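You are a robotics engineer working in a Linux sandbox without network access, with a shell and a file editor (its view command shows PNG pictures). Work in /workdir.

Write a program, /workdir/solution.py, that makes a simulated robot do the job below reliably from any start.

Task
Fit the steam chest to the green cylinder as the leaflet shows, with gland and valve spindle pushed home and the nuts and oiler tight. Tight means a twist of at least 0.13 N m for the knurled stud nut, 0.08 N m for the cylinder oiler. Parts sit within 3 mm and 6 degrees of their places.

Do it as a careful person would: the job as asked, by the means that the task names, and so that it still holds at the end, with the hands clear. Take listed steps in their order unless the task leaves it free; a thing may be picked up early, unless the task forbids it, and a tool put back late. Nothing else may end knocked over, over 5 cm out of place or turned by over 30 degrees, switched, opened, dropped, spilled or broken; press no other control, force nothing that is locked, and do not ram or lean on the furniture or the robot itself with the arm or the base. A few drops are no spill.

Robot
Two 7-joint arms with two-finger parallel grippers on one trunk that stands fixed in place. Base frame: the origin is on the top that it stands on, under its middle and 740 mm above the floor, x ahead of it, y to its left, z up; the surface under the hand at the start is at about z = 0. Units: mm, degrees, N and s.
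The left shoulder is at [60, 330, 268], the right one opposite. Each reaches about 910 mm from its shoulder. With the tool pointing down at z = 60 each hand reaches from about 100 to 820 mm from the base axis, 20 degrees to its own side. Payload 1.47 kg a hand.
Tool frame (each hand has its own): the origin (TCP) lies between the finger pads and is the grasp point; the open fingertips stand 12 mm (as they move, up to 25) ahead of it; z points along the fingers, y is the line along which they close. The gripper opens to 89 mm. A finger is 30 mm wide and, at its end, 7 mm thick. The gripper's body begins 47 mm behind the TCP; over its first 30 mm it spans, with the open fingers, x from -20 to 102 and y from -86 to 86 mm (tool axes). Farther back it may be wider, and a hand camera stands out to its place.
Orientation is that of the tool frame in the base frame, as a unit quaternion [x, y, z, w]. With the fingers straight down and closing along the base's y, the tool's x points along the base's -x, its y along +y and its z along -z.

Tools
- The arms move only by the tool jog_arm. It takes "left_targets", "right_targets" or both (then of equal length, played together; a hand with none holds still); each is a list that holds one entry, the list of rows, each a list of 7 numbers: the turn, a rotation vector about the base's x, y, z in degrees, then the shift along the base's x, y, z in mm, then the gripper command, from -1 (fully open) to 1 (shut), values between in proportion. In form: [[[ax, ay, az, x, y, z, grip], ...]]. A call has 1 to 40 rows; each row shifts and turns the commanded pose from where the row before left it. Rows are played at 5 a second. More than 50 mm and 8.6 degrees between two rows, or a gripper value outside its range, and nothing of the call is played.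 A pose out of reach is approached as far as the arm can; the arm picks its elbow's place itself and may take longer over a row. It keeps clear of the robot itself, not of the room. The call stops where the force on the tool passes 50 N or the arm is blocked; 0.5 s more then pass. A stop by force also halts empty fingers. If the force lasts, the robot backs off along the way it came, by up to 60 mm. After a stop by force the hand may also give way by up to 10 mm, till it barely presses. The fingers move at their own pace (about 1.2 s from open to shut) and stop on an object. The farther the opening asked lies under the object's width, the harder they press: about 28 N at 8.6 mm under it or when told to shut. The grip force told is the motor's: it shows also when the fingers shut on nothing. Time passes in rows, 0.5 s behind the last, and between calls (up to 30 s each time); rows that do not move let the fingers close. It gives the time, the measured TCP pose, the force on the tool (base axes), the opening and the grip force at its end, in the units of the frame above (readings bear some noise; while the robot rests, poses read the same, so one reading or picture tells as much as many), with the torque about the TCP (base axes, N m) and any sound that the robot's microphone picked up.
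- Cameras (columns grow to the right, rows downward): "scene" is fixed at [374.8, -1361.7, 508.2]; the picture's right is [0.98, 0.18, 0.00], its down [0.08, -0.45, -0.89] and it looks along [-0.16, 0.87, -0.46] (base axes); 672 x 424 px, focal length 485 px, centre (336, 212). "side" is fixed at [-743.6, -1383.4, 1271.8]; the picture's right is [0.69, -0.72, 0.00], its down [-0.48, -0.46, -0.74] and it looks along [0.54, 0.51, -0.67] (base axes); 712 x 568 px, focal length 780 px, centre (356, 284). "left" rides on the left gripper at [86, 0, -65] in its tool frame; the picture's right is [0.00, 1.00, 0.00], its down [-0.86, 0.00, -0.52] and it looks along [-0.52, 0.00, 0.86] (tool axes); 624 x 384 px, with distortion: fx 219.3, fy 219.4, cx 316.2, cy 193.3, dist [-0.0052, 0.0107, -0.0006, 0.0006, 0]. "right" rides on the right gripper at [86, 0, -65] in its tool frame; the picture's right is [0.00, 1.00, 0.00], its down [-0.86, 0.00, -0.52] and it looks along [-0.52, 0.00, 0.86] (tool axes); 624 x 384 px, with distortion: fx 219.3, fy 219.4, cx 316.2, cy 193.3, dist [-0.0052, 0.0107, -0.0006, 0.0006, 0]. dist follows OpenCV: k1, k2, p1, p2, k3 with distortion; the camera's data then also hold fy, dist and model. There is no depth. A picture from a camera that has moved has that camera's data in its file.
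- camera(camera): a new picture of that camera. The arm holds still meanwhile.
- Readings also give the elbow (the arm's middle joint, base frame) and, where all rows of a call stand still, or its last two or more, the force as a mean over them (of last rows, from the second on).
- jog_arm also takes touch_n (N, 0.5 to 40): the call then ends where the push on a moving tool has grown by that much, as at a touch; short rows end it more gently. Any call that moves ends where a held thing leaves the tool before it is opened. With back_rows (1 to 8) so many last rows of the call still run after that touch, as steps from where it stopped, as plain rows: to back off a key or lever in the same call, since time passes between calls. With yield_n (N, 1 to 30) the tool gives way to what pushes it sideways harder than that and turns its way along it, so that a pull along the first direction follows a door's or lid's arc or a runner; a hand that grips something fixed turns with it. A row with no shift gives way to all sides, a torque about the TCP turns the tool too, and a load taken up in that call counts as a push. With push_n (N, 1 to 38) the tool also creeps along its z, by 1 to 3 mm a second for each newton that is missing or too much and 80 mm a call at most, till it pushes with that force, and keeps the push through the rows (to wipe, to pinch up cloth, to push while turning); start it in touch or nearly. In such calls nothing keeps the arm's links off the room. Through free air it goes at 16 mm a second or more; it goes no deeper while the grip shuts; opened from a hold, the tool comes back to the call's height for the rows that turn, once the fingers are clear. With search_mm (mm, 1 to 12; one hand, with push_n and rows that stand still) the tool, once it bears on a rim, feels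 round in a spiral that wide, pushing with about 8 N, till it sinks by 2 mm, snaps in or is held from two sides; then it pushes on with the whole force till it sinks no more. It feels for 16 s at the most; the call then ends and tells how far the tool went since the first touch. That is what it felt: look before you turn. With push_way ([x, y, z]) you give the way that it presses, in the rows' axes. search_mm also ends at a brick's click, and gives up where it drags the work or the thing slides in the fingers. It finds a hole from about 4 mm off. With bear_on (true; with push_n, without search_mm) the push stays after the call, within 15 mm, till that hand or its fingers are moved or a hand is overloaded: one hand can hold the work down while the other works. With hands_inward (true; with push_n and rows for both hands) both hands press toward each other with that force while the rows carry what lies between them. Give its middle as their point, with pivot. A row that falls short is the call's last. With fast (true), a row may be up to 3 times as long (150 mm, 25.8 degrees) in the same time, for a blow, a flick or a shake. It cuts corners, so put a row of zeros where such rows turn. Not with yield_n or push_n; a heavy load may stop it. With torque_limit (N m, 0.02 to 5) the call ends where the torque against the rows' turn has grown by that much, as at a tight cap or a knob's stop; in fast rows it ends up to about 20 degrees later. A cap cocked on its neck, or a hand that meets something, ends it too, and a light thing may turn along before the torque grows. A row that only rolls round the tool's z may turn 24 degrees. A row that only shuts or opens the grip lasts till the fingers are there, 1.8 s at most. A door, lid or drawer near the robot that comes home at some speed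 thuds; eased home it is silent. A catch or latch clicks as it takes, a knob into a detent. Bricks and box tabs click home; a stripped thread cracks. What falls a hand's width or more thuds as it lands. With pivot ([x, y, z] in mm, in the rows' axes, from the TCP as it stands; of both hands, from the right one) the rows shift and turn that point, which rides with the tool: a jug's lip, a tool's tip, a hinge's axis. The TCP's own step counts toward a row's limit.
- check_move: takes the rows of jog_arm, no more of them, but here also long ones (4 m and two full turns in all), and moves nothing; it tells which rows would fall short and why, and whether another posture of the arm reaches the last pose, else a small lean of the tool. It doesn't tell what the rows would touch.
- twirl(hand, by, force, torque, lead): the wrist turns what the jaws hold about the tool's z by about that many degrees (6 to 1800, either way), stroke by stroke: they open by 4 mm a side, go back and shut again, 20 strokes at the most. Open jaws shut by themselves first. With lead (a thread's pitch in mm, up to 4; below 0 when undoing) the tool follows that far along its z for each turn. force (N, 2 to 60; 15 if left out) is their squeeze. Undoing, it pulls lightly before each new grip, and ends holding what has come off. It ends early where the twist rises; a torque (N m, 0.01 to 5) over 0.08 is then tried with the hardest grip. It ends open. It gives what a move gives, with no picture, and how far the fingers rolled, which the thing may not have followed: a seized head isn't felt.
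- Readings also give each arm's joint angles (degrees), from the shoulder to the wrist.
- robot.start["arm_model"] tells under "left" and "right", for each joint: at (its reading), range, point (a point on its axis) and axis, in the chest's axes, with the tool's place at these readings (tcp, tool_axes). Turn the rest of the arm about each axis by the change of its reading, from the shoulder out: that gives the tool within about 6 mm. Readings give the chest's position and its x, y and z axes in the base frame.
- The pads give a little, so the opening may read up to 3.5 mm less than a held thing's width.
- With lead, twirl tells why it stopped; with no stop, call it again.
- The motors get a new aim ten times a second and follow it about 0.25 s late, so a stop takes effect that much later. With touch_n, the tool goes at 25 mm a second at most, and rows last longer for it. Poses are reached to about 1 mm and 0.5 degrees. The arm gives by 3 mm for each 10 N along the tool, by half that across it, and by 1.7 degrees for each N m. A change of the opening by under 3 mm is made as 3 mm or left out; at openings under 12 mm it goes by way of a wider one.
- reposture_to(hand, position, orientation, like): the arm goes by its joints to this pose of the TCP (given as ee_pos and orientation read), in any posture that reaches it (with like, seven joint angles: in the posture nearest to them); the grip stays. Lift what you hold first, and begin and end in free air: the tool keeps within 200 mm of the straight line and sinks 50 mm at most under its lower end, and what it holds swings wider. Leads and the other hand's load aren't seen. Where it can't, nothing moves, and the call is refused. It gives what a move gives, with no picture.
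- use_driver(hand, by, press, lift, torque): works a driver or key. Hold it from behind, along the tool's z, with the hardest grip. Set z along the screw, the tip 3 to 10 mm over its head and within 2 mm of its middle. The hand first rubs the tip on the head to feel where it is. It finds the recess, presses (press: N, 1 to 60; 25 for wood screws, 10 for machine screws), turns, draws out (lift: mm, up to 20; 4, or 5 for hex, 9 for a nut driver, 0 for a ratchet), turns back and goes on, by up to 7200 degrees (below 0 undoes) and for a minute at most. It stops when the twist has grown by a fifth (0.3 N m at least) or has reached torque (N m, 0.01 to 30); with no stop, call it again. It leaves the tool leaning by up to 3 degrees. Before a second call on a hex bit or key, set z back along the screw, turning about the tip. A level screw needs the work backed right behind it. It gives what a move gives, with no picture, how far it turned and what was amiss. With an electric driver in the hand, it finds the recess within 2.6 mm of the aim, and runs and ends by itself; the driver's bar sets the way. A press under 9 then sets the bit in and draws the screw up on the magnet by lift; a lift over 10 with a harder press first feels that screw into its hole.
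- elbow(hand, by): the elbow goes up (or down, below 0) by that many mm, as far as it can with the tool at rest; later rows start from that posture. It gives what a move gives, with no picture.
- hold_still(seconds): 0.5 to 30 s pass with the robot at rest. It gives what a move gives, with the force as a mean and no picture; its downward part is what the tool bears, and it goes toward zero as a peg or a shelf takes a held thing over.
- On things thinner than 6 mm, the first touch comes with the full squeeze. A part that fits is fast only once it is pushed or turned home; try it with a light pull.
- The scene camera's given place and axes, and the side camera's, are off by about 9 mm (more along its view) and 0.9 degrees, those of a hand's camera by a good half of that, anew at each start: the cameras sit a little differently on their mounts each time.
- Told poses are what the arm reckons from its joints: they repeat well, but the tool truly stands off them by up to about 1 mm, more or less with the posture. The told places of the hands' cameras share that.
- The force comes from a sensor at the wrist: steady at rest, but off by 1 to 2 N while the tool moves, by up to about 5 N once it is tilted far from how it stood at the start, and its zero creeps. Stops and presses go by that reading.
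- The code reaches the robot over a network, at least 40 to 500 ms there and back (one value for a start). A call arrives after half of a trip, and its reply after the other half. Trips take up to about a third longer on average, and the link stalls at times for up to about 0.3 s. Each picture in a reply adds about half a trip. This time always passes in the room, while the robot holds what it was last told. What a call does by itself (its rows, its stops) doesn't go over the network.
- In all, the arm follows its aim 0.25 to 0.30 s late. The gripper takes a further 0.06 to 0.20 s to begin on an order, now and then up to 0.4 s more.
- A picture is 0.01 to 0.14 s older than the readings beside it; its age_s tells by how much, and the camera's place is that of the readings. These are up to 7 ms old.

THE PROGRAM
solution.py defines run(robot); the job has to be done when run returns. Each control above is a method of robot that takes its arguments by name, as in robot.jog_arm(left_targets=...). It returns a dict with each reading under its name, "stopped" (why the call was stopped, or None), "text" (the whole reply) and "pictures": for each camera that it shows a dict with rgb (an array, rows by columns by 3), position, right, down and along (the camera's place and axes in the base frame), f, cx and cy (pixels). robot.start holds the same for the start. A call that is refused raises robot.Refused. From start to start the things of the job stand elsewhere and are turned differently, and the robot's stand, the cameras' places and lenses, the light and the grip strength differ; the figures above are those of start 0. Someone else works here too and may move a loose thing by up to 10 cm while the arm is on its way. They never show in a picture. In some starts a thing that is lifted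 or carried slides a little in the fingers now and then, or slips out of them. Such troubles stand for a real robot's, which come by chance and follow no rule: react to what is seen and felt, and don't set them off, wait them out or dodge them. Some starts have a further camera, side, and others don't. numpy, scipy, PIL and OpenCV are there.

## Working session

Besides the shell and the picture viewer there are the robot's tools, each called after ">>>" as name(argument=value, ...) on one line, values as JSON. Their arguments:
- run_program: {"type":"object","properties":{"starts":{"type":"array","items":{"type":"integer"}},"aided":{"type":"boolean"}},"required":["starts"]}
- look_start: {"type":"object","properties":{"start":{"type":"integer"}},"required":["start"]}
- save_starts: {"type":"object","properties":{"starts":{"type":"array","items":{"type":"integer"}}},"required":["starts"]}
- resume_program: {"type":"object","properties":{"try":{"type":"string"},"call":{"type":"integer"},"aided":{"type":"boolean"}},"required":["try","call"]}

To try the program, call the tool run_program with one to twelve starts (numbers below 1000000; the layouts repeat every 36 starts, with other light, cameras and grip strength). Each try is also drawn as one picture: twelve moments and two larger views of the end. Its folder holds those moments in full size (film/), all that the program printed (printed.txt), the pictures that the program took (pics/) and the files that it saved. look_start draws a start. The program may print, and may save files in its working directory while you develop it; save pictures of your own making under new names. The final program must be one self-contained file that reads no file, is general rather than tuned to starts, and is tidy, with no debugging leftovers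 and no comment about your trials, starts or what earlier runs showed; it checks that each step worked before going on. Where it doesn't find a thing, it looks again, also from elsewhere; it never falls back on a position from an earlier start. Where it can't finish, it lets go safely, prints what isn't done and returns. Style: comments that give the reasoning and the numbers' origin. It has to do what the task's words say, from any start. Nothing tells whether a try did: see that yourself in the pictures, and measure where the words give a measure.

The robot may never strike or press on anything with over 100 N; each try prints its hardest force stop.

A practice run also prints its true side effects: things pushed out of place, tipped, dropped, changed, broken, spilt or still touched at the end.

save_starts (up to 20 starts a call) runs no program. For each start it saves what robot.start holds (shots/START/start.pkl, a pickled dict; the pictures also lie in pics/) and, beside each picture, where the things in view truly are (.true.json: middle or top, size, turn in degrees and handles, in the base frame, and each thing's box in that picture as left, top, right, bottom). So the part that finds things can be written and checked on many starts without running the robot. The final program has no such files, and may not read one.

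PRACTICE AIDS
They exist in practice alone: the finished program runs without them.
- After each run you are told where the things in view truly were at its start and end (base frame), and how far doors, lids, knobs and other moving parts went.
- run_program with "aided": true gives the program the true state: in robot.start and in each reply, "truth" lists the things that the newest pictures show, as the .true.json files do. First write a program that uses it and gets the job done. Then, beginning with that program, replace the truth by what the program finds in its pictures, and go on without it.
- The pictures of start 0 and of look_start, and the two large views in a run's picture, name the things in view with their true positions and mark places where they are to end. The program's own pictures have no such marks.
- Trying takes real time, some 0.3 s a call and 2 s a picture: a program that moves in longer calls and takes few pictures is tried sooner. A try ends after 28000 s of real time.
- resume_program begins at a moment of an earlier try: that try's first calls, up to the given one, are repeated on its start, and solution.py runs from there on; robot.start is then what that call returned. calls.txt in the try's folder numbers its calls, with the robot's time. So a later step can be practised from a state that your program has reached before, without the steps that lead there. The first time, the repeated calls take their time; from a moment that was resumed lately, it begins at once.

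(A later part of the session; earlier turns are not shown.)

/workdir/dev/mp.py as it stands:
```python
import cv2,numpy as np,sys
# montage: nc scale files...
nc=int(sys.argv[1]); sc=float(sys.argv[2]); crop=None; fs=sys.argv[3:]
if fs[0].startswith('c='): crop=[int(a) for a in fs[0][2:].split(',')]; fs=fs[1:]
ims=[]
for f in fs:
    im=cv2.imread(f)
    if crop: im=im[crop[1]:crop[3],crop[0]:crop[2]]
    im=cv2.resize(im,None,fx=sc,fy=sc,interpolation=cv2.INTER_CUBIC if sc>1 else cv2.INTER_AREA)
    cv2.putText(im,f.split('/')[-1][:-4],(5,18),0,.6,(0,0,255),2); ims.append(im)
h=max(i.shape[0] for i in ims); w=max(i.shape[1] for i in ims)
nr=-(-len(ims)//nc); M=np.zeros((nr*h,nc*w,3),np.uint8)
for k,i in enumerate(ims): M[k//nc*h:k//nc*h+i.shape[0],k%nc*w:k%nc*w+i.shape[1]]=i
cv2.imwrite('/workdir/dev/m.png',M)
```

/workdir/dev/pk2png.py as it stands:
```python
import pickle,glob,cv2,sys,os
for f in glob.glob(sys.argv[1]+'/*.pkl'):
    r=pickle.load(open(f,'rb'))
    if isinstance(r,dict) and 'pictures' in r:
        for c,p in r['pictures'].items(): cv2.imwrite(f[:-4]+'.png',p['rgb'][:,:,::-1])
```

```bash
cd /workdir/runs/008*; cut -c1-170 printed.txt | head -32; python3 /workdir/dev/pk2png.py .; python3 /workdir/dev/mp.py 3 2 c=156,100,476,384 gasket_held.png gasket_above.png gasket_down.png valve_held.png valve_above.png valve_done.png chest_held.png chest_above.png chest_done.png
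```

```text
gasket hover [303.6 318.8  77.1] [96.49  0.23 -0.26] F [-0.1, -0.1, 0.1] T [0.02, -0.02, 0.0] w 74.0 0.0 t 16.0 None []
      [([208.0, 308.0, 21.0], -84.0, 0), ([303.0, 318.0, 21.0], -84.0, 0), ([255.0, 313.0, 10.0], -84.0, 0)]
grip 48 [303.3 318.7  37.5] [96.49 -0.23  0.26] F [-0.1, -0.1, 0.5] T [0.03, -0.05, -0.02] w 58.0 23.3 t 19.8 None []
gasket held [303.3 318.7  37.5] [96.49 -0.23  0.26] F [-0.1, -0.1, 0.5] T [0.03, -0.05, -0.02] w 58.0 23.3 t 19.8 None []
      [([208.0, 308.0, 21.0], -84.0, 0), ([304.0, 318.0, 21.0], -83.0, 0), ([255.0, 313.0, 10.0], -84.0, 0)]
gasket above [296.2  14.5 154.4] [90.16  0.16 -0.  ] F [-0.1, -0.2, -0.4] T [0.01, -0.03, 0.0] w 58.0 23.7 t 31.2 None []
      [([208.0, 308.0, 21.0], -84.0, 0), ([297.0, 14.0, 138.0], -90.0, 0), ([255.0, 313.0, 10.0], -84.0, 0)]
gasket on [296.6  14.8 146.8] [90.16  0.    0.16] F [-0.2, 0.4, -0.6] T [0.01, -0.01, -0.01] w 58.0 23.5 t 33.8 stopped in row 6 (left hand): the force on the tool change
gasket down [296.7  14.7 130.5] [90.16  0.    0.16] F [-1.0, 0.3, 1.4] T [-0.02, 0.04, -0.06] w 58.0 22.7 t 35.8 stopped in row 5 (left hand): the force on the tool chang
      [([208.0, 308.0, 21.0], -84.0, 0), ([297.0, 14.0, 114.0], -90.0, 0), ([255.0, 313.0, 10.0], -84.0, 0)]
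grip 72 [296.7  14.7 130.5] [90.16  0.    0.16] F [-0.2, -0.2, 0.3] T [0.03, -0.04, -0.01] w 72.1 0.0 t 37.8 None []
gasket done [295.6  14.8 200. ] [90.16 -0.08  0.08] F [-0.4, -0.3, 0.3] T [0.05, -0.06, -0.02] w 72.1 0.0 t 39.3 None []
      [([208.0, 308.0, 21.0], -84.0, 0), ([297.0, 14.0, 114.0], -90.0, 0), ([255.0, 313.0, 10.0], -84.0, 0)]
valve hover [186.2 191.4  67.9] [128.05  -0.05   0.1 ] F [0.0, -0.2, 0.1] T [0.03, -0.02, 0.0] w 47.9 0.0 t 48.8 None []
      [([186.0, 191.0, 11.0], 128.0, 0), ([280.0, -324.0, 25.0], -91.0, 15)]
grip 18 [186.4 191.4  28.1] [128.05   0.05  -0.1 ] F [-0.3, 0.4, 0.8] T [0.05, 0.06, -0.01] w 28.4 25.1 t 52.5 None []
valve held [186.4 191.4  28.1] [128.05   0.05  -0.1 ] F [-0.3, 0.4, 0.8] T [0.05, 0.06, -0.01] w 28.4 25.1 t 52.5 None []
      [([187.0, 192.0, 11.0], 128.0, 0), ([280.0, -324.0, 25.0], -91.0, 15)]
valve above [295.8  14.3 139.6] [89.84 -0.16 -0.  ] F [-2.4, 2.0, 15.0] T [0.12, 0.04, 0.01] w 28.4 26.0 t 60.6 None []
      [([296.0, 15.0, 123.0], 90.0, 0), ([280.0, -324.0, 25.0], -91.0, 15)]
valve down [295.9  14.9 140. ] [89.84 -0.16 -0.  ] F [0.0, -0.8, 2.2] T [0.07, 0.0, -0.01] w 28.4 25.8 t 62.3 stopped in row 2 (left hand): the force on the tool changed 
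grip 44 [296.   15.4 139.7] [90.32  0.4  -0.08] F [0.1, 0.0, 0.2] T [0.0, 0.0, -0.01] w 44.0 0.1 t 63.8 None []
valve done [296.1  16.4 199.4] [90.32  0.32 -0.16] F [0.0, -0.1, 0.0] T [0.02, -0.01, -0.01] w 44.0 0.0 t 65.0 None []
      [([293.0, 17.0, 90.0], 93.0, 4), ([280.0, -324.0, 25.0], -91.0, 15)]
chest hover [376.  159.8  69.7] [46.01 -0.35 -0.23] F [-0.1, -0.2, 0.0] T [0.02, -0.02, -0.01] w 74.0 0.1 t 73.2 None []
      [([375.0, 160.0, 13.0], -134.0, 0), ([332.0, -135.0, 13.0], -175.0, 0)]
grip 48 [375.4 160.4  29. ] [46.01  0.15  0.06] F [-0.5, 1.1, 0.9] T [-0.06, -0.11, 0.05] w 58.0 25.5 t 77.1 None []
chest held [375.4 160.4  29. ] [46.01  0.15  0.06] F [-0.5, 1.1, 0.9] T [-0.06, -0.11, 0.05] w 58.0 25.5 t 77.1 None []
      [([375.0, 160.0, 13.0], -134.0, 0), ([332.0, -135.0, 13.0], -175.0, 0)]
chest above [296.6  14.7 166.7] [89.92 -0.08  0.24] F [-0.2, -0.3, -6.2] T [0.04, -0.04, -0.01] w 58.0 24.9 t 86.4 None []
      [([297.0, 14.0, 151.0], -90.0, 0), ([332.0, -135.0, 13.0], -175.0, 0)]
chest on [296.4  15.1 152.6] [89.92 -0.16  0.32] F [-0.3, -0.4, -6.0] T [0.05, -0.05, 0.0] w 58.0 25.5 t 89.2 None []
```

View /workdir/dev/m.png

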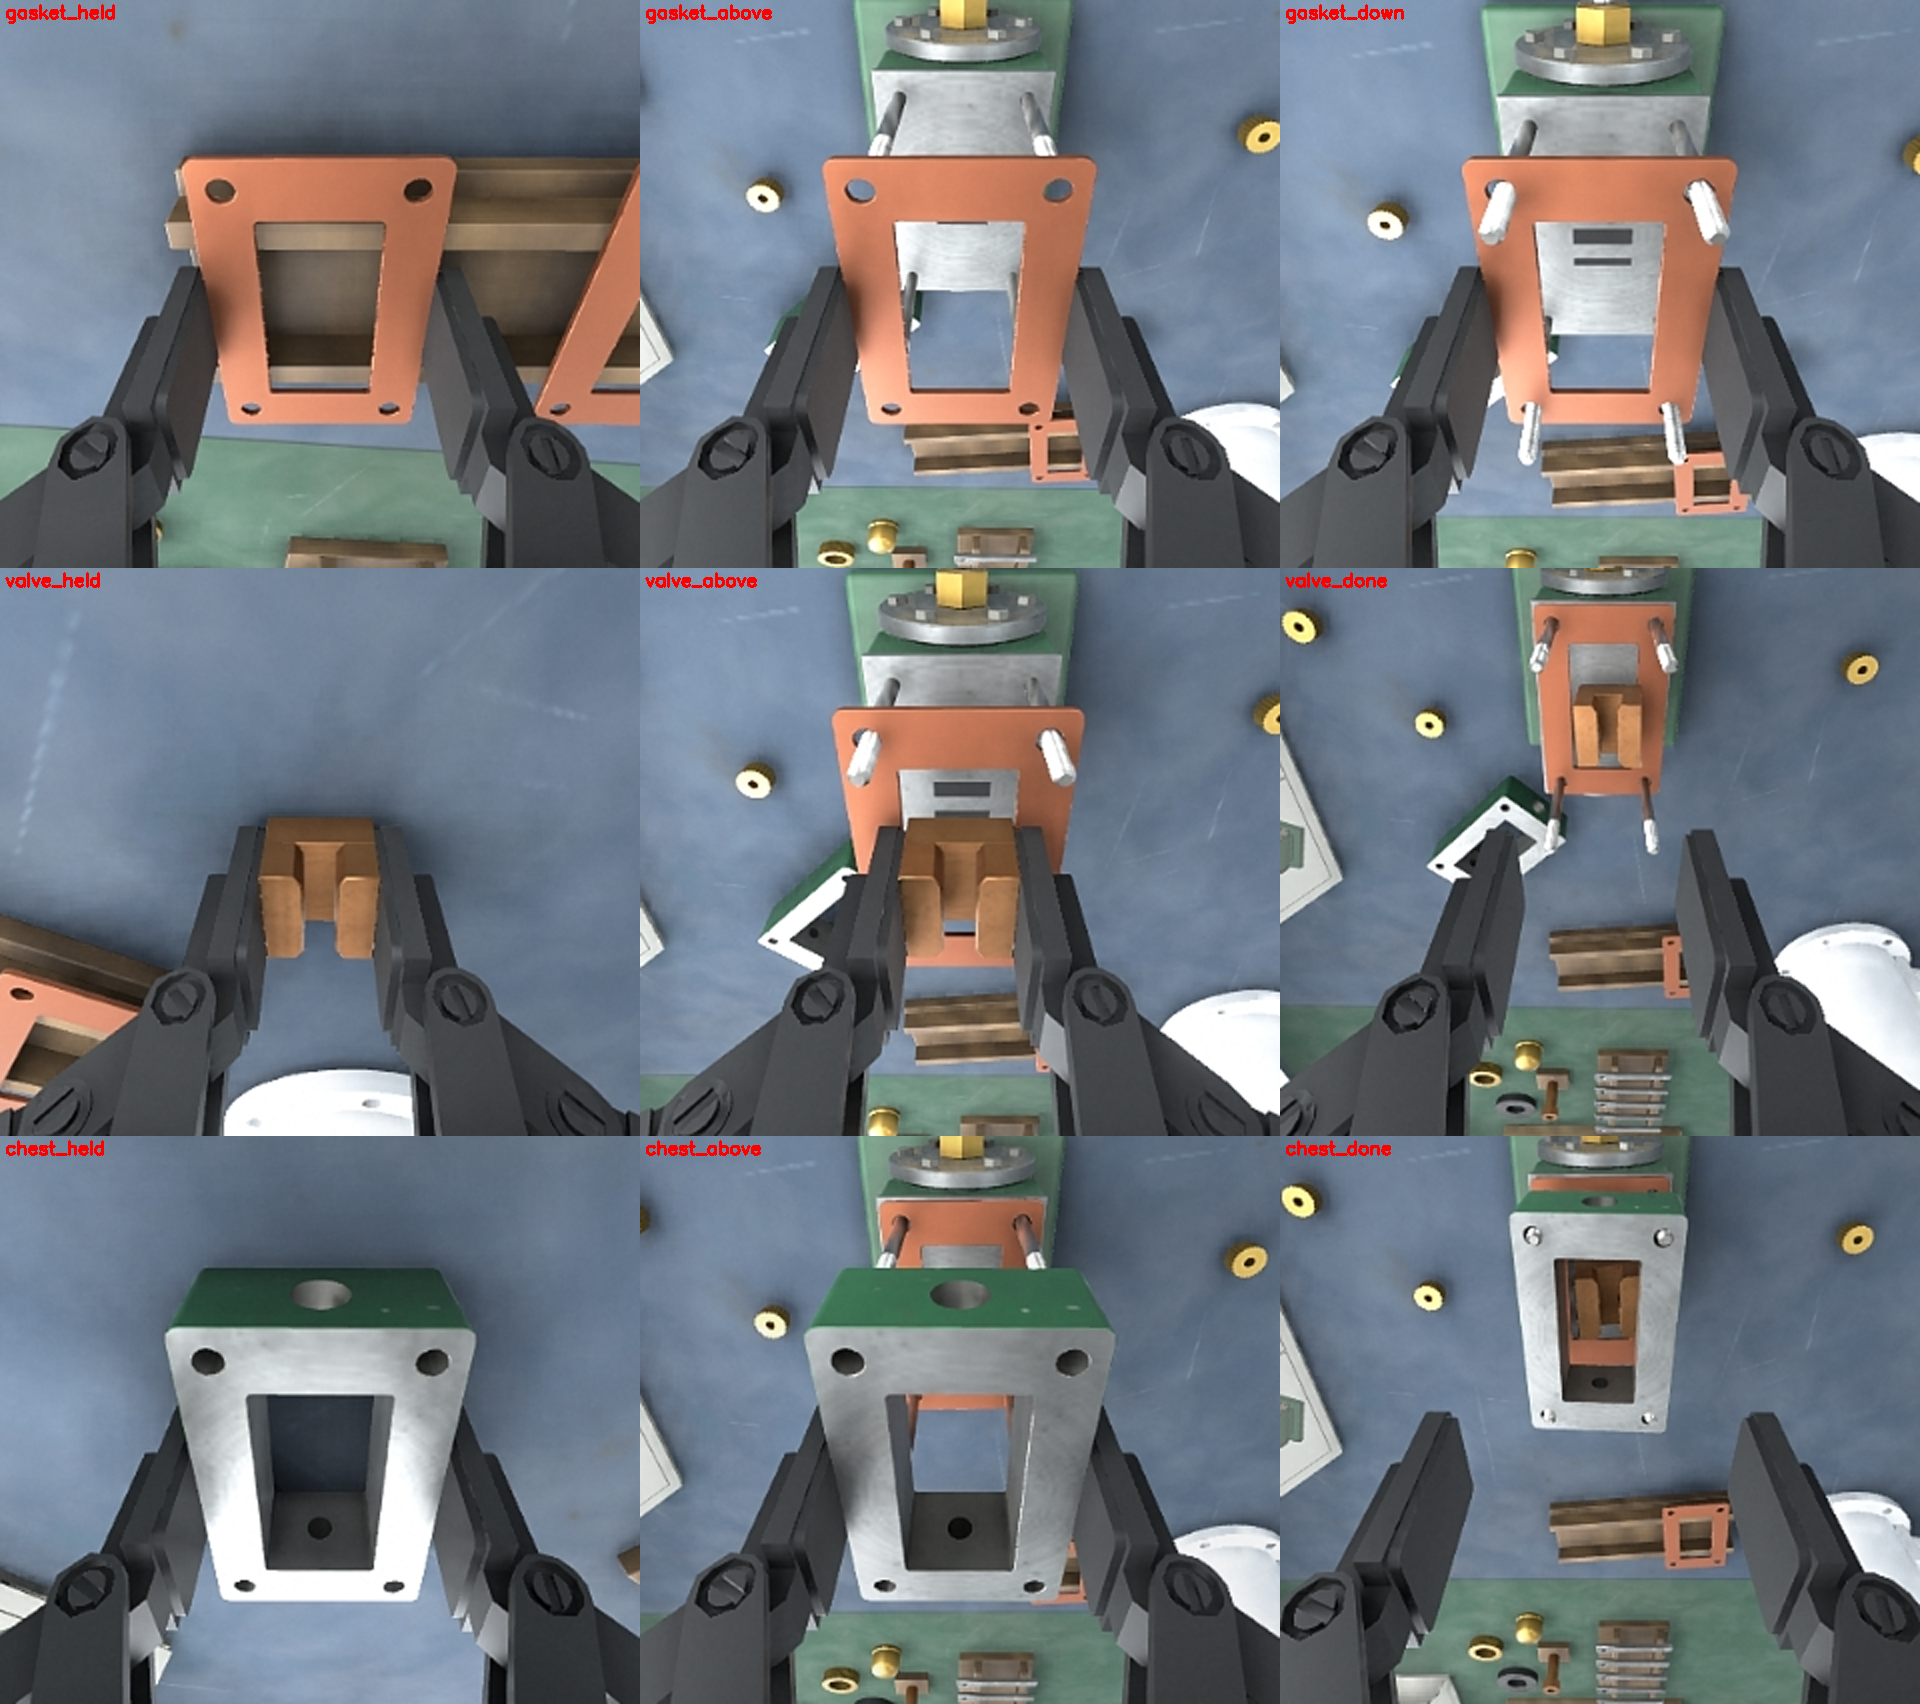

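```bash
cd /workdir; ls; ls dev runs; cat dev/base1.py; echo ------; cat solution.py | sed -n '1,400p' | tail -150
```

```text
dev
pics
runs
shots
solution.py
start0
dev:
base0.py
base1.py
lay.py
m.png
m1.py
m2.py
m3.py
m4.py
m5.py
m6.py
meas.py
mont.py
mp.py
pk2png.py

runs:
002_start1
004_start5
005_start5
006_start5
007_start5
008_start5
import numpy as np, cv2, pickle, time
from scipy.spatial.transform import Rotation as Rot
np.set_printoptions(precision=2,suppress=True,linewidth=160)
DOWN=Rot.from_quat([0,1,0,0])
SH={'left':np.array([60,330.]),'right':np.array([60,-330.])}
def ori(yaw=0,pitch=0,roll=0):
    return Rot.from_euler('ZYX',[yaw,-pitch,roll],degrees=True)*DOWN
def wrap(a): return (a+180)%360-180
def tip(w): return np.sqrt(55**2-(w/2-9)**2)-30.04
def gcmd(w): return float(np.clip(1-2*w/89,-1,1))
class R:
    def __init__(s,robot,h,g=-1):
        s.r=robot; s.h=h; s.st=robot.start; s.g=g; s.n=0; s.k=1
        if h+'_ee_pos' not in s.st: s.st=robot.hold_still(seconds=.5)
        s.p=s.pos(); s.q=s.rot()
    def pos(s): return np.array(s.st[s.h+'_ee_pos'],float)
    def rot(s): return Rot.from_quat(s.st[s.h+'_orientation'])
    def ypr(s,q=None):
        y,p,r=((s.q if q is None else q)*DOWN.inv()).as_euler('ZYX',degrees=True); return np.array([y,-p,r])
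    def rows(s,rows,**k):
        s.st=s.r.jog_arm(**{s.h+'_targets':[[list(map(float,r)) for r in rows]]},**k)
        d=0
        for r in rows: s.q=Rot.from_rotvec(r[:3],degrees=True)*s.q; s.p=s.p+r[3:6]; d+=np.linalg.norm(r[3:6])+np.linalg.norm(r[:3])
        s.err=s.pos()-s.p
        if d>120 or s.st['stopped'] or k.get('push_n') or np.abs(s.err).max()>1.5: s.k=0
        s.k+=1; s.p=s.p+s.err/s.k; s.q=Rot.from_rotvec((s.rot()*s.q.inv()).as_rotvec()/s.k)*s.q
        return s.st
    def sync(s,st): s.st=st; s.p=s.pos(); s.q=s.rot(); s.k=1; return st
    def az(s,p): d=p[:2]-SH[s.h]; return np.degrees(np.arctan2(d[1],d[0]))
    def move(s,p=None,ypr=None,g=None,step=40,astep=8,short=False,**k):
        if g is not None: s.g=g
        p0=s.p.copy(); a0=s.ypr()
        p=p0 if p is None else np.array(p,float)
        a=a0.copy() if ypr is None else np.array(list(ypr)+[0]*(3-len(ypr)),float)
        j7=s.st[s.h+'_joint angles'][6]*(1 if s.h=='right' else -1)
        if short or ypr is None or abs(wrap(a[0]-a0[0]))<10: a[0]=a0[0]+wrap(a[0]-a0[0])
        else:
            u0=a0[0]-s.az(p0); u0=180-j7+wrap(u0-(180-j7))
            u1=(a[0]-s.az(p))%360
            a[0]=a0[0]+u1-u0+s.az(p)-s.az(p0)
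        n=max(1,int(np.ceil(max(np.linalg.norm(p-p0)/step,np.abs(a-a0).sum()/astep))))
        rows=[]
        for i in range(n):
            w=(ori(*(a0+(a-a0)*(i+1)/n))*ori(*(a0+(a-a0)*i/n)).inv()).as_rotvec(degrees=True)
            rows.append([*w,*((p-p0)/n),s.g])
        for i in range(0,n,40): s.rows(rows[i:i+40],**k)
        return s.st
    def grip(s,w): s.g=gcmd(w); s.rows([[0,0,0,0,0,0,s.g]]); s.show('grip %.0f'%w)
    def show(s,tag,name=None):
        r=s.st; h=s.h
        extra=[l for l in r['text'].split('\n') if not l.startswith(('left','right','chest','clock'))]
        print(tag,s.pos(),s.ypr(s.rot()),'F',r[h+'_force'],'T',r[h+'_wrist_torque'],'w',r[h+'_width'],r[h+'_grasp_force'],'t',r['clock'],r['stopped'],extra)
        if name: print('     ',[(t['centre'],t['yaw'],t['tilt']) for t in s.cam(tag.replace(' ','_')).get('truth',[]) if name in t['name']])
    def cam(s,name=None):
        r=s.r.camera(camera=s.h); s.n+=1; r['st']={k:v for k,v in s.st.items() if k!='pictures'}
        pickle.dump(r,open(f'{name or "c%03d"%s.n}.pkl','wb')); return r
    def over(s,p,ypr,z=200):
        s.move([*s.p[:2],max(z,s.p[2])]); s.move([*p[:2],z],ypr); s.move(p,ypr); s.move(np.array(p)+[0,0,3],ypr); s.move(p,ypr)
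------
import numpy as np, cv2, pickle, time
from scipy.spatial.transform import Rotation as Rot
np.set_printoptions(precision=2,suppress=True,linewidth=160)
DOWN=Rot.from_quat([0,1,0,0])
SH={'left':np.array([60,330.]),'right':np.array([60,-330.])}
def ori(yaw=0,pitch=0,roll=0):
    return Rot.from_euler('ZYX',[yaw,-pitch,roll],degrees=True)*DOWN
def wrap(a): return (a+180)%360-180
def tip(w): return np.sqrt(55**2-(w/2-9)**2)-30.04
def gcmd(w): return float(np.clip(1-2*w/89,-1,1))
class R:
    def __init__(s,robot,h,g=-1):
        s.r=robot; s.h=h; s.st=robot.start; s.g=g; s.n=0; s.k=1
        if h+'_ee_pos' not in s.st: s.st=robot.hold_still(seconds=.5)
        s.p=s.pos(); s.q=s.rot()
    def pos(s): return np.array(s.st[s.h+'_ee_pos'],float)
    def rot(s): return Rot.from_quat(s.st[s.h+'_orientation'])
    def ypr(s,q=None):
        y,p,r=((s.q if q is None else q)*DOWN.inv()).as_euler('ZYX',degrees=True); return np.array([y,-p,r])
    def rows(s,rows,**k):
        s.st=s.r.jog_arm(**{s.h+'_targets':[[list(map(float,r)) for r in rows]]},**k)
        d=0
        for r in rows: s.q=Rot.from_rotvec(r[:3],degrees=True)*s.q; s.p=s.p+r[3:6]; d+=np.linalg.norm(r[3:6])+np.linalg.norm(r[:3])
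        s.err=s.pos()-s.p
        if d>120 or s.st['stopped'] or k.get('push_n') or np.abs(s.err).max()>1.5: s.k=0
        s.k+=1; s.p=s.p+s.err/s.k; s.q=Rot.from_rotvec((s.rot()*s.q.inv()).as_rotvec()/s.k)*s.q
        return s.st
    def sync(s,st): s.st=st; s.p=s.pos(); s.q=s.rot(); s.k=1; return st
    def az(s,p): d=p[:2]-SH[s.h]; return np.degrees(np.arctan2(d[1],d[0]))
    def move(s,p=None,ypr=None,g=None,step=40,astep=8,short=False,**k):
        if g is not None: s.g=g
        p0=s.p.copy(); a0=s.ypr()
        p=p0 if p is None else np.array(p,float)
        a=a0.copy() if ypr is None else np.array(list(ypr)+[0]*(3-len(ypr)),float)
        j7=s.st[s.h+'_joint angles'][6]*(1 if s.h=='right' else -1)
        if short or ypr is None or abs(wrap(a[0]-a0[0]))<10: a[0]=a0[0]+wrap(a[0]-a0[0])
        else:
            u0=a0[0]-s.az(p0); u0=180-j7+wrap(u0-(180-j7))
            u1=(a[0]-s.az(p))%360
            a[0]=a0[0]+u1-u0+s.az(p)-s.az(p0)
        n=max(1,int(np.ceil(max(np.linalg.norm(p-p0)/step,np.abs(a-a0).sum()/astep))))
        rows=[]
        for i in range(n):
            w=(ori(*(a0+(a-a0)*(i+1)/n))*ori(*(a0+(a-a0)*i/n)).inv()).as_rotvec(degrees=True)
            rows.append([*w,*((p-p0)/n),s.g])
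        for i in range(0,n,40): s.rows(rows[i:i+40],**k)
        return s.st
    def grip(s,w): s.g=gcmd(w); s.rows([[0,0,0,0,0,0,s.g]]); s.show('grip %.0f'%w)
    def show(s,tag,name=None):
        r=s.st; h=s.h
        extra=[l for l in r['text'].split('\n') if not l.startswith(('left','right','chest','clock'))]
        print(tag,s.pos(),s.ypr(s.rot()),'F',r[h+'_force'],'T',r[h+'_wrist_torque'],'w',r[h+'_width'],r[h+'_grasp_force'],'t',r['clock'],r['stopped'],extra)
        if name: print('     ',[(t['centre'],t['yaw'],t['tilt']) for t in s.cam(tag.replace(' ','_')).get('truth',[]) if name in t['name']])
    def cam(s,name=None):
        r=s.r.camera(camera=s.h); s.n+=1; r['st']={k:v for k,v in s.st.items() if k!='pictures'}
        pickle.dump(r,open(f'{name or "c%03d"%s.n}.pkl','wb')); return r
    def over(s,p,ypr,z=200):
        s.move([*s.p[:2],max(z,s.p[2])]); s.move([*p[:2],z],ypr); s.move(p,ypr); s.move(np.array(p)+[0,0,3],ypr); s.move(p,ypr)
C=np.array([296.2,15.0,78])
def plate(b,nm,p,yaw,zt,seat,H):
    # zt: finger tips above the part's underside
    z=p[2]+zt+tip(58)
    b.g=gcmd(74); b.over([*p[:2],z+40],(yaw,0)); b.show(nm+' hover',nm)
    b.move([*p[:2],z],(yaw,0),step=15); b.grip(48); b.show(nm+' held',nm)
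    b.move([*p[:2],z+40],step=20)
    top=130+zt+tip(58)
    b.over([*C[:2],top+8],(90,0)); b.show(nm+' above',nm)
    b.move([*C[:2],top-6],(90,0),step=2,touch_n=6); b.show(nm+' on')
    b.move([*C[:2],seat+max(zt,0)+tip(58)-1],step=5,touch_n=8); b.show(nm+' down',nm)
    b.grip(72); b.move([*C[:2],200]); b.show(nm+' done',nm)
def run(robot):
    r=R(robot,'right'); r.move([330,-450,300],(120,0))
    b=R(robot,'left'); b.sync(r.st)
    plate(b,'gasket',[303.5,318.3,20],96.6,-4,78,2)
    p=[186.3,191.2]; z=3+tip(28)
    b.g=gcmd(48); b.over([*p,z+40],(128,0)); b.show('valve hover','valve')
    b.move([*p,z],(128,0),step=15); b.grip(18); b.show('valve held','valve')
    b.over([*C[:2],z+78+30],(90,0)); b.show('valve above','valve')
    b.move([*C[:2],z+77],(90,0),step=4,touch_n=4); b.show('valve down'); b.grip(44); b.move([*C[:2],200]); b.show('valve done','valve')
    plate(b,'chest',[375.3,160.3,0],46,8,80,26)
```

```bash
cd /workdir; cat dev/meas.py; cat dev/lay.py dev/mp.py dev/pk2png.py; ls runs/008_start5 | head -50; cat runs/008_start5/printed.txt | head -120
```

```text
import pickle,glob,numpy as np,re,sys,cv2
sys.path.insert(0,'/workdir/dev')
from base0 import ori,Rot
from scipy.optimize import least_squares
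from scipy.ndimage import map_coordinates
np.set_printoptions(precision=2,suppress=True,linewidth=150)
D='/workdir/runs/005_start5/'
TCP={}
for l in open(D+'printed.txt'):
    nm,h=l.split()[:2]; g=re.findall(r'\[([^\]]*)\]',l)
    TCP[nm]=(h,np.array(eval(g[1])),ori(*[float(x) for x in g[2].split()]))
class V:
    def __init__(s,nm,src='cam'):
        h,t,R=TCP[nm]; s.h=h; s.nm=nm
        p=pickle.load(open(D+nm+'.pkl','rb'))['pictures'][h]; s.p=p
        s.R0=Rot.from_matrix(np.array([p['right'],p['down'],p['along']]).T).as_matrix()
        s.t0=p['position'] if src=='cam' else t+R.apply([86,0,-65])
        s.rgb=p['rgb']; s.f=cv2.GaussianBlur(p['rgb'].astype(np.float32),(0,0),.6); s.cal(np.zeros(6))
    def cal(s,c):
        s.R=s.R0@Rot.from_rotvec(c[3:],degrees=True).as_matrix(); s.t=s.t0+s.R0@c[:3]; return s
    def proj(s,P):
        Q=(np.asarray(P,float)-s.t)@s.R; x=Q[...,0]/Q[...,2]; y=Q[...,1]/Q[...,2]; k1,k2,p1,p2,k3=s.p['dist']; r=x*x+y*y
        d=1+r*(k1+r*k2)
        return np.stack([(x*d+2*p1*x*y+p2*(r+2*x*x))*s.p['f']+s.p['cx'],(y*d+p1*(r+2*y*y)+2*p2*x*y)*s.p['fy']+s.p['cy']],-1)
    def rect(s,o,ex,ey,w,h,k=6):
        a,b=np.meshgrid((np.arange(w*k)+.5)/k-w/2,-((np.arange(h*k)+.5)/k-h/2))
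        uv=s.proj(np.array(o)+a[...,None]*np.array(ex)+b[...,None]*np.array(ey)).astype(np.float32)
        im=cv2.remap(s.rgb[:,:,::-1],uv[...,0],uv[...,1],cv2.INTER_CUBIC)
        ov=im.copy()
        for x in range(-w//20*10,w//2,10): cv2.line(ov,(int((x+w/2)*k),0),(int((x+w/2)*k),h*k),(0,0,255) if x==0 else (0,255,255),1)
        for y in range(-h//20*10,h//2,10): cv2.line(ov,(0,int((h/2-y)*k)),(w*k,int((h/2-y)*k)),(0,0,255) if y==0 else (0,255,255),1)
        return cv2.addWeighted(im,.65,ov,.35,0)
    def search(s,P,T,r):
        u=s.proj(P); d=s.proj(P+T*.1)-u; d/=np.linalg.norm(d,axis=1)[:,None]; n=np.c_[d[:,1],-d[:,0]]
        o=np.arange(-r-.5,r+.6,.25); q=u[:,None]+o[None,:,None]*n[:,None]
        I=np.stack([map_coordinates(s.f[...,c],[q[...,1],q[...,0]],order=3,mode='nearest',prefilter=False) for c in range(3)],-1)
        g=np.linalg.norm(I[:,4:]-I[:,:-4],axis=2); k=g.argmax(1); ok=(k>0)&(k<g.shape[1]-1); k=np.clip(k,1,g.shape[1]-2); i=np.arange(len(P))
        a,b,c=g[i,k-1],g[i,k],g[i,k+1]; off=o[k+2]+.25*.5*(a-c)/(a-2*b+c-1e-9)
        return u+off[:,None]*n,n,ok&(b>6)
def poly(pts,z,n=10,m=.12):
    pts=np.array(pts,float); P=[];T=[]
    for a,b in zip(pts,np.roll(pts,-1,0)):
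        for t in np.linspace(m,1-m,n): P.append([*(a+(b-a)*t),z]); T.append([*((b-a)/np.linalg.norm(b-a)),0])
    return np.array(P),np.array(T)
def rect(cx,cy,a,b,z,n=10,m=.12): return poly([(cx-a,cy-b),(cx+a,cy-b),(cx+a,cy+b),(cx-a,cy+b)],z,n,m)
def circ(cx,cy,r,z,n=16):
    a=np.arange(n)*2*np.pi/n; return np.c_[cx+r*np.cos(a),cy+r*np.sin(a),np.full(n,z)],np.c_[-np.sin(a),np.cos(a),0*a]
def cat(L): return np.vstack([l[0] for l in L]),np.vstack([l[1] for l in L])
def place(E,x,y,yaw,z=0):
    R=Rot.from_euler('z',yaw,degrees=True).as_matrix(); return E[0]@R.T+[x,y,z],E[1]@R.T
def fit(fun,x,radii=(4,3,2,1.5,1.5),prior=None):
    # fun(x) -> list of (view,P,T), views calibrated as a side effect
    x=np.array(x,float); x0=x.copy()
    for r in radii:
        obs=[v.search(P,T,r) for v,P,T in fun(x)]
        def res(x):
            o=np.concatenate([((v.proj(P)-u)*n).sum(1)[ok] for (v,P,T),(u,n,ok) in zip(fun(x),obs)])
            return o if prior is None else np.r_[o,(x-x0)*prior]
        s=least_squares(res,x,loss='cauchy',f_scale=r/5); x=s.x
    print('med',np.median(np.abs(s.fun)).round(3),len(s.fun)); return x
def grid(ims,nc,fn='/workdir/dev/m.png'):
    h=max(i.shape[0] for i in ims); w=max(i.shape[1] for i in ims)
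    nr=-(-len(ims)//nc); M=np.zeros((nr*h,nc*w,3),np.uint8)
    for k,i in enumerate(ims): M[k//nc*h:k//nc*h+i.shape[0],k%nc*w:k%nc*w+i.shape[1]]=i
    cv2.imwrite(fn,M)
def sil(v,A,B,r1,r2=None,n=6,m=.1):
    r2=r1 if r2 is None else r2
    A=np.array(A,float);B=np.array(B,float); ax=(B-A)/np.linalg.norm(B-A); P=[];T=[]
    for t in np.linspace(m,1-m,n):
        c=A+(B-A)*t; r=r1+(r2-r1)*t; w=v.t-c; w=w-ax*(w@ax); d=np.linalg.norm(w); w/=d; s=np.cross(ax,w); k=r/d
        for sg in (1,-1): P.append(c+r*(k*w+sg*np.sqrt(1-k*k)*s)); T.append(ax)
    return np.array(P),np.array(T)
def overlay(v,P,k=5,pad=12):
    u=v.proj(P); a=np.maximum(u.min(0).astype(int)-pad,0); b=u.max(0).astype(int)+pad
    im=cv2.resize(v.rgb[a[1]:b[1],a[0]:b[0],::-1],None,fx=k,fy=k,interpolation=cv2.INTER_CUBIC)
    for p in (u-a+.5)*k-.5: cv2.circle(im,(int(p[0]*16),int(p[1]*16)),20,(0,0,255),-1,16,4)
    return im
import json,pickle,glob,numpy as np
def things(s):
    out=[]
    for f in glob.glob(f'/workdir/shots/{s}/pics/*.true.json'):
        for t in json.load(open(f))['things']:
            if not any(o['name']==t['name'] and o['centre']==t['centre'] for o in out): out.append(t)
    return out
if __name__=='__main__':
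  for s in range(36):
    T=things(s); st=pickle.load(open(f'/workdir/shots/{s}/start.pkl','rb'))
    print('==',s,list(st['pictures']),'L',st['left_ee_pos'],'R',st['right_ee_pos'],'scene',st['pictures']['scene']['position'], st['pictures']['left']['rgb'].shape, st['pictures']['left']['f'])
    print('   '+'; '.join(f"{t['name'].split()[-1]} {t['centre'][0]:.0f},{t['centre'][1]:.0f} y{t['yaw']:.0f}"+(f" t{t['tilt']}" if t['tilt'] else '') for t in sorted(T,key=lambda t:t['name'])))
import cv2,numpy as np,sys
# montage: nc scale files...
nc=int(sys.argv[1]); sc=float(sys.argv[2]); crop=None; fs=sys.argv[3:]
if fs[0].startswith('c='): crop=[int(a) for a in fs[0][2:].split(',')]; fs=fs[1:]
ims=[]
for f in fs:
    im=cv2.imread(f)
    if crop: im=im[crop[1]:crop[3],crop[0]:crop[2]]
    im=cv2.resize(im,None,fx=sc,fy=sc,interpolation=cv2.INTER_CUBIC if sc>1 else cv2.INTER_AREA)
    cv2.putText(im,f.split('/')[-1][:-4],(5,18),0,.6,(0,0,255),2); ims.append(im)
h=max(i.shape[0] for i in ims); w=max(i.shape[1] for i in ims)
nr=-(-len(ims)//nc); M=np.zeros((nr*h,nc*w,3),np.uint8)
for k,i in enumerate(ims): M[k//nc*h:k//nc*h+i.shape[0],k%nc*w:k%nc*w+i.shape[1]]=i
cv2.imwrite('/workdir/dev/m.png',M)
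import pickle,glob,cv2,sys,os
for f in glob.glob(sys.argv[1]+'/*.pkl'):
    r=pickle.load(open(f,'rb'))
    if isinstance(r,dict) and 'pictures' in r:
        for c,p in r['pictures'].items(): cv2.imwrite(f[:-4]+'.png',p['rgb'][:,:,::-1])
calls.txt
chest_above.pkl
chest_above.png
chest_done.pkl
chest_done.png
chest_down.pkl
chest_down.png
chest_held.pkl
chest_held.png
chest_hover.pkl
chest_hover.png
film
film.png
gasket_above.pkl
gasket_above.png
gasket_done.pkl
gasket_done.png
gasket_down.pkl
gasket_down.png
gasket_held.pkl
gasket_held.png
gasket_hover.pkl
gasket_hover.png
pics
printed.txt
solution.py
valve_above.pkl
valve_above.png
valve_done.pkl
valve_done.png
valve_held.pkl
valve_held.png
valve_hover.pkl
valve_hover.png
gasket hover [303.6 318.8  77.1] [96.49  0.23 -0.26] F [-0.1, -0.1, 0.1] T [0.02, -0.02, 0.0] w 74.0 0.0 t 16.0 None []
      [([208.0, 308.0, 21.0], -84.0, 0), ([303.0, 318.0, 21.0], -84.0, 0), ([255.0, 313.0, 10.0], -84.0, 0)]
grip 48 [303.3 318.7  37.5] [96.49 -0.23  0.26] F [-0.1, -0.1, 0.5] T [0.03, -0.05, -0.02] w 58.0 23.3 t 19.8 None []
gasket held [303.3 318.7  37.5] [96.49 -0.23  0.26] F [-0.1, -0.1, 0.5] T [0.03, -0.05, -0.02] w 58.0 23.3 t 19.8 None []
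      [([208.0, 308.0, 21.0], -84.0, 0), ([304.0, 318.0, 21.0], -83.0, 0), ([255.0, 313.0, 10.0], -84.0, 0)]
gasket above [296.2  14.5 154.4] [90.16  0.16 -0.  ] F [-0.1, -0.2, -0.4] T [0.01, -0.03, 0.0] w 58.0 23.7 t 31.2 None []
      [([208.0, 308.0, 21.0], -84.0, 0), ([297.0, 14.0, 138.0], -90.0, 0), ([255.0, 313.0, 10.0], -84.0, 0)]
gasket on [296.6  14.8 146.8] [90.16  0.    0.16] F [-0.2, 0.4, -0.6] T [0.01, -0.01, -0.01] w 58.0 23.5 t 33.8 stopped in row 6 (left hand): the force on the tool changed by as much as was asked; the commanded pose now lies on the row's line, as far along as the tool got ["stopped in row 6 (left hand): the force on the tool changed by as much as was asked; the commanded pose now lies on the row's line, as far along as the tool got"]
gasket down [296.7  14.7 130.5] [90.16  0.    0.16] F [-1.0, 0.3, 1.4] T [-0.02, 0.04, -0.06] w 58.0 22.7 t 35.8 stopped in row 5 (left hand): the force on the tool changed by as much as was asked; the commanded pose now lies on the row's line, as far along as the tool got ["stopped in row 5 (left hand): the force on the tool changed by as much as was asked; the commanded pose now lies on the row's line, as far along as the tool got"]
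      [([208.0, 308.0, 21.0], -84.0, 0), ([297.0, 14.0, 114.0], -90.0, 0), ([255.0, 313.0, 10.0], -84.0, 0)]
grip 72 [296.7  14.7 130.5] [90.16  0.    0.16] F [-0.2, -0.2, 0.3] T [0.03, -0.04, -0.01] w 72.1 0.0 t 37.8 None []
gasket done [295.6  14.8 200. ] [90.16 -0.08  0.08] F [-0.4, -0.3, 0.3] T [0.05, -0.06, -0.02] w 72.1 0.0 t 39.3 None []
      [([208.0, 308.0, 21.0], -84.0, 0), ([297.0, 14.0, 114.0], -90.0, 0), ([255.0, 313.0, 10.0], -84.0, 0)]
valve hover [186.2 191.4  67.9] [128.05  -0.05   0.1 ] F [0.0, -0.2, 0.1] T [0.03, -0.02, 0.0] w 47.9 0.0 t 48.8 None []
      [([186.0, 191.0, 11.0], 128.0, 0), ([280.0, -324.0, 25.0], -91.0, 15)]
grip 18 [186.4 191.4  28.1] [128.05   0.05  -0.1 ] F [-0.3, 0.4, 0.8] T [0.05, 0.06, -0.01] w 28.4 25.1 t 52.5 None []
valve held [186.4 191.4  28.1] [128.05   0.05  -0.1 ] F [-0.3, 0.4, 0.8] T [0.05, 0.06, -0.01] w 28.4 25.1 t 52.5 None []
      [([187.0, 192.0, 11.0], 128.0, 0), ([280.0, -324.0, 25.0], -91.0, 15)]
valve above [295.8  14.3 139.6] [89.84 -0.16 -0.  ] F [-2.4, 2.0, 15.0] T [0.12, 0.04, 0.01] w 28.4 26.0 t 60.6 None []
      [([296.0, 15.0, 123.0], 90.0, 0), ([280.0, -324.0, 25.0], -91.0, 15)]
valve down [295.9  14.9 140. ] [89.84 -0.16 -0.  ] F [0.0, -0.8, 2.2] T [0.07, 0.0, -0.01] w 28.4 25.8 t 62.3 stopped in row 2 (left hand): the force on the tool changed by as much as was asked; the commanded pose now lies on the row's line, as far along as the tool got ["stopped in row 2 (left hand): the force on the tool changed by as much as was asked; the commanded pose now lies on the row's line, as far along as the tool got"]
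grip 44 [296.   15.4 139.7] [90.32  0.4  -0.08] F [0.1, 0.0, 0.2] T [0.0, 0.0, -0.01] w 44.0 0.1 t 63.8 None []
valve done [296.1  16.4 199.4] [90.32  0.32 -0.16] F [0.0, -0.1, 0.0] T [0.02, -0.01, -0.01] w 44.0 0.0 t 65.0 None []
      [([293.0, 17.0, 90.0], 93.0, 4), ([280.0, -324.0, 25.0], -91.0, 15)]
chest hover [376.  159.8  69.7] [46.01 -0.35 -0.23] F [-0.1, -0.2, 0.0] T [0.02, -0.02, -0.01] w 74.0 0.1 t 73.2 None []
      [([375.0, 160.0, 13.0], -134.0, 0), ([332.0, -135.0, 13.0], -175.0, 0)]
grip 48 [375.4 160.4  29. ] [46.01  0.15  0.06] F [-0.5, 1.1, 0.9] T [-0.06, -0.11, 0.05] w 58.0 25.5 t 77.1 None []
chest held [375.4 160.4  29. ] [46.01  0.15  0.06] F [-0.5, 1.1, 0.9] T [-0.06, -0.11, 0.05] w 58.0 25.5 t 77.1 None []
      [([375.0, 160.0, 13.0], -134.0, 0), ([332.0, -135.0, 13.0], -175.0, 0)]
chest above [296.6  14.7 166.7] [89.92 -0.08  0.24] F [-0.2, -0.3, -6.2] T [0.04, -0.04, -0.01] w 58.0 24.9 t 86.4 None []
      [([297.0, 14.0, 151.0], -90.0, 0), ([332.0, -135.0, 13.0], -175.0, 0)]
chest on [296.4  15.1 152.6] [89.92 -0.16  0.32] F [-0.3, -0.4, -6.0] T [0.05, -0.05, 0.0] w 58.0 25.5 t 89.2 None []
chest down [296.4  15.1 141.7] [89.92 -0.    0.16] F [-0.4, 0.3, -5.8] T [-0.02, -0.04, 0.02] w 58.0 25.4 t 90.9 stopped in row 4 (left hand): the force on the tool changed by as much as was asked; the commanded pose now lies on the row's line, as far along as the tool got ["stopped in row 4 (left hand): the force on the tool changed by as much as was asked; the commanded pose now lies on the row's line, as far along as the tool got"]
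      [([297.0, 14.0, 126.0], -90.0, 0), ([332.0, -135.0, 13.0], -175.0, 0)]
grip 72 [296.5  15.1 141.9] [89.92 -0.08  0.24] F [0.1, -0.3, 0.2] T [0.06, 0.01, -0.01] w 71.6 0.0 t 92.9 None []
chest done [295.8  14.8 200.5] [89.92 -0.24  0.24] F [0.1, -0.4, 0.1] T [0.06, 0.02, 0.0] w 71.6 0.0 t 94.2 None []
      [([296.0, 15.0, 114.0], -90.0, 3), ([332.0, -135.0, 13.0], -175.0, 0)]
```

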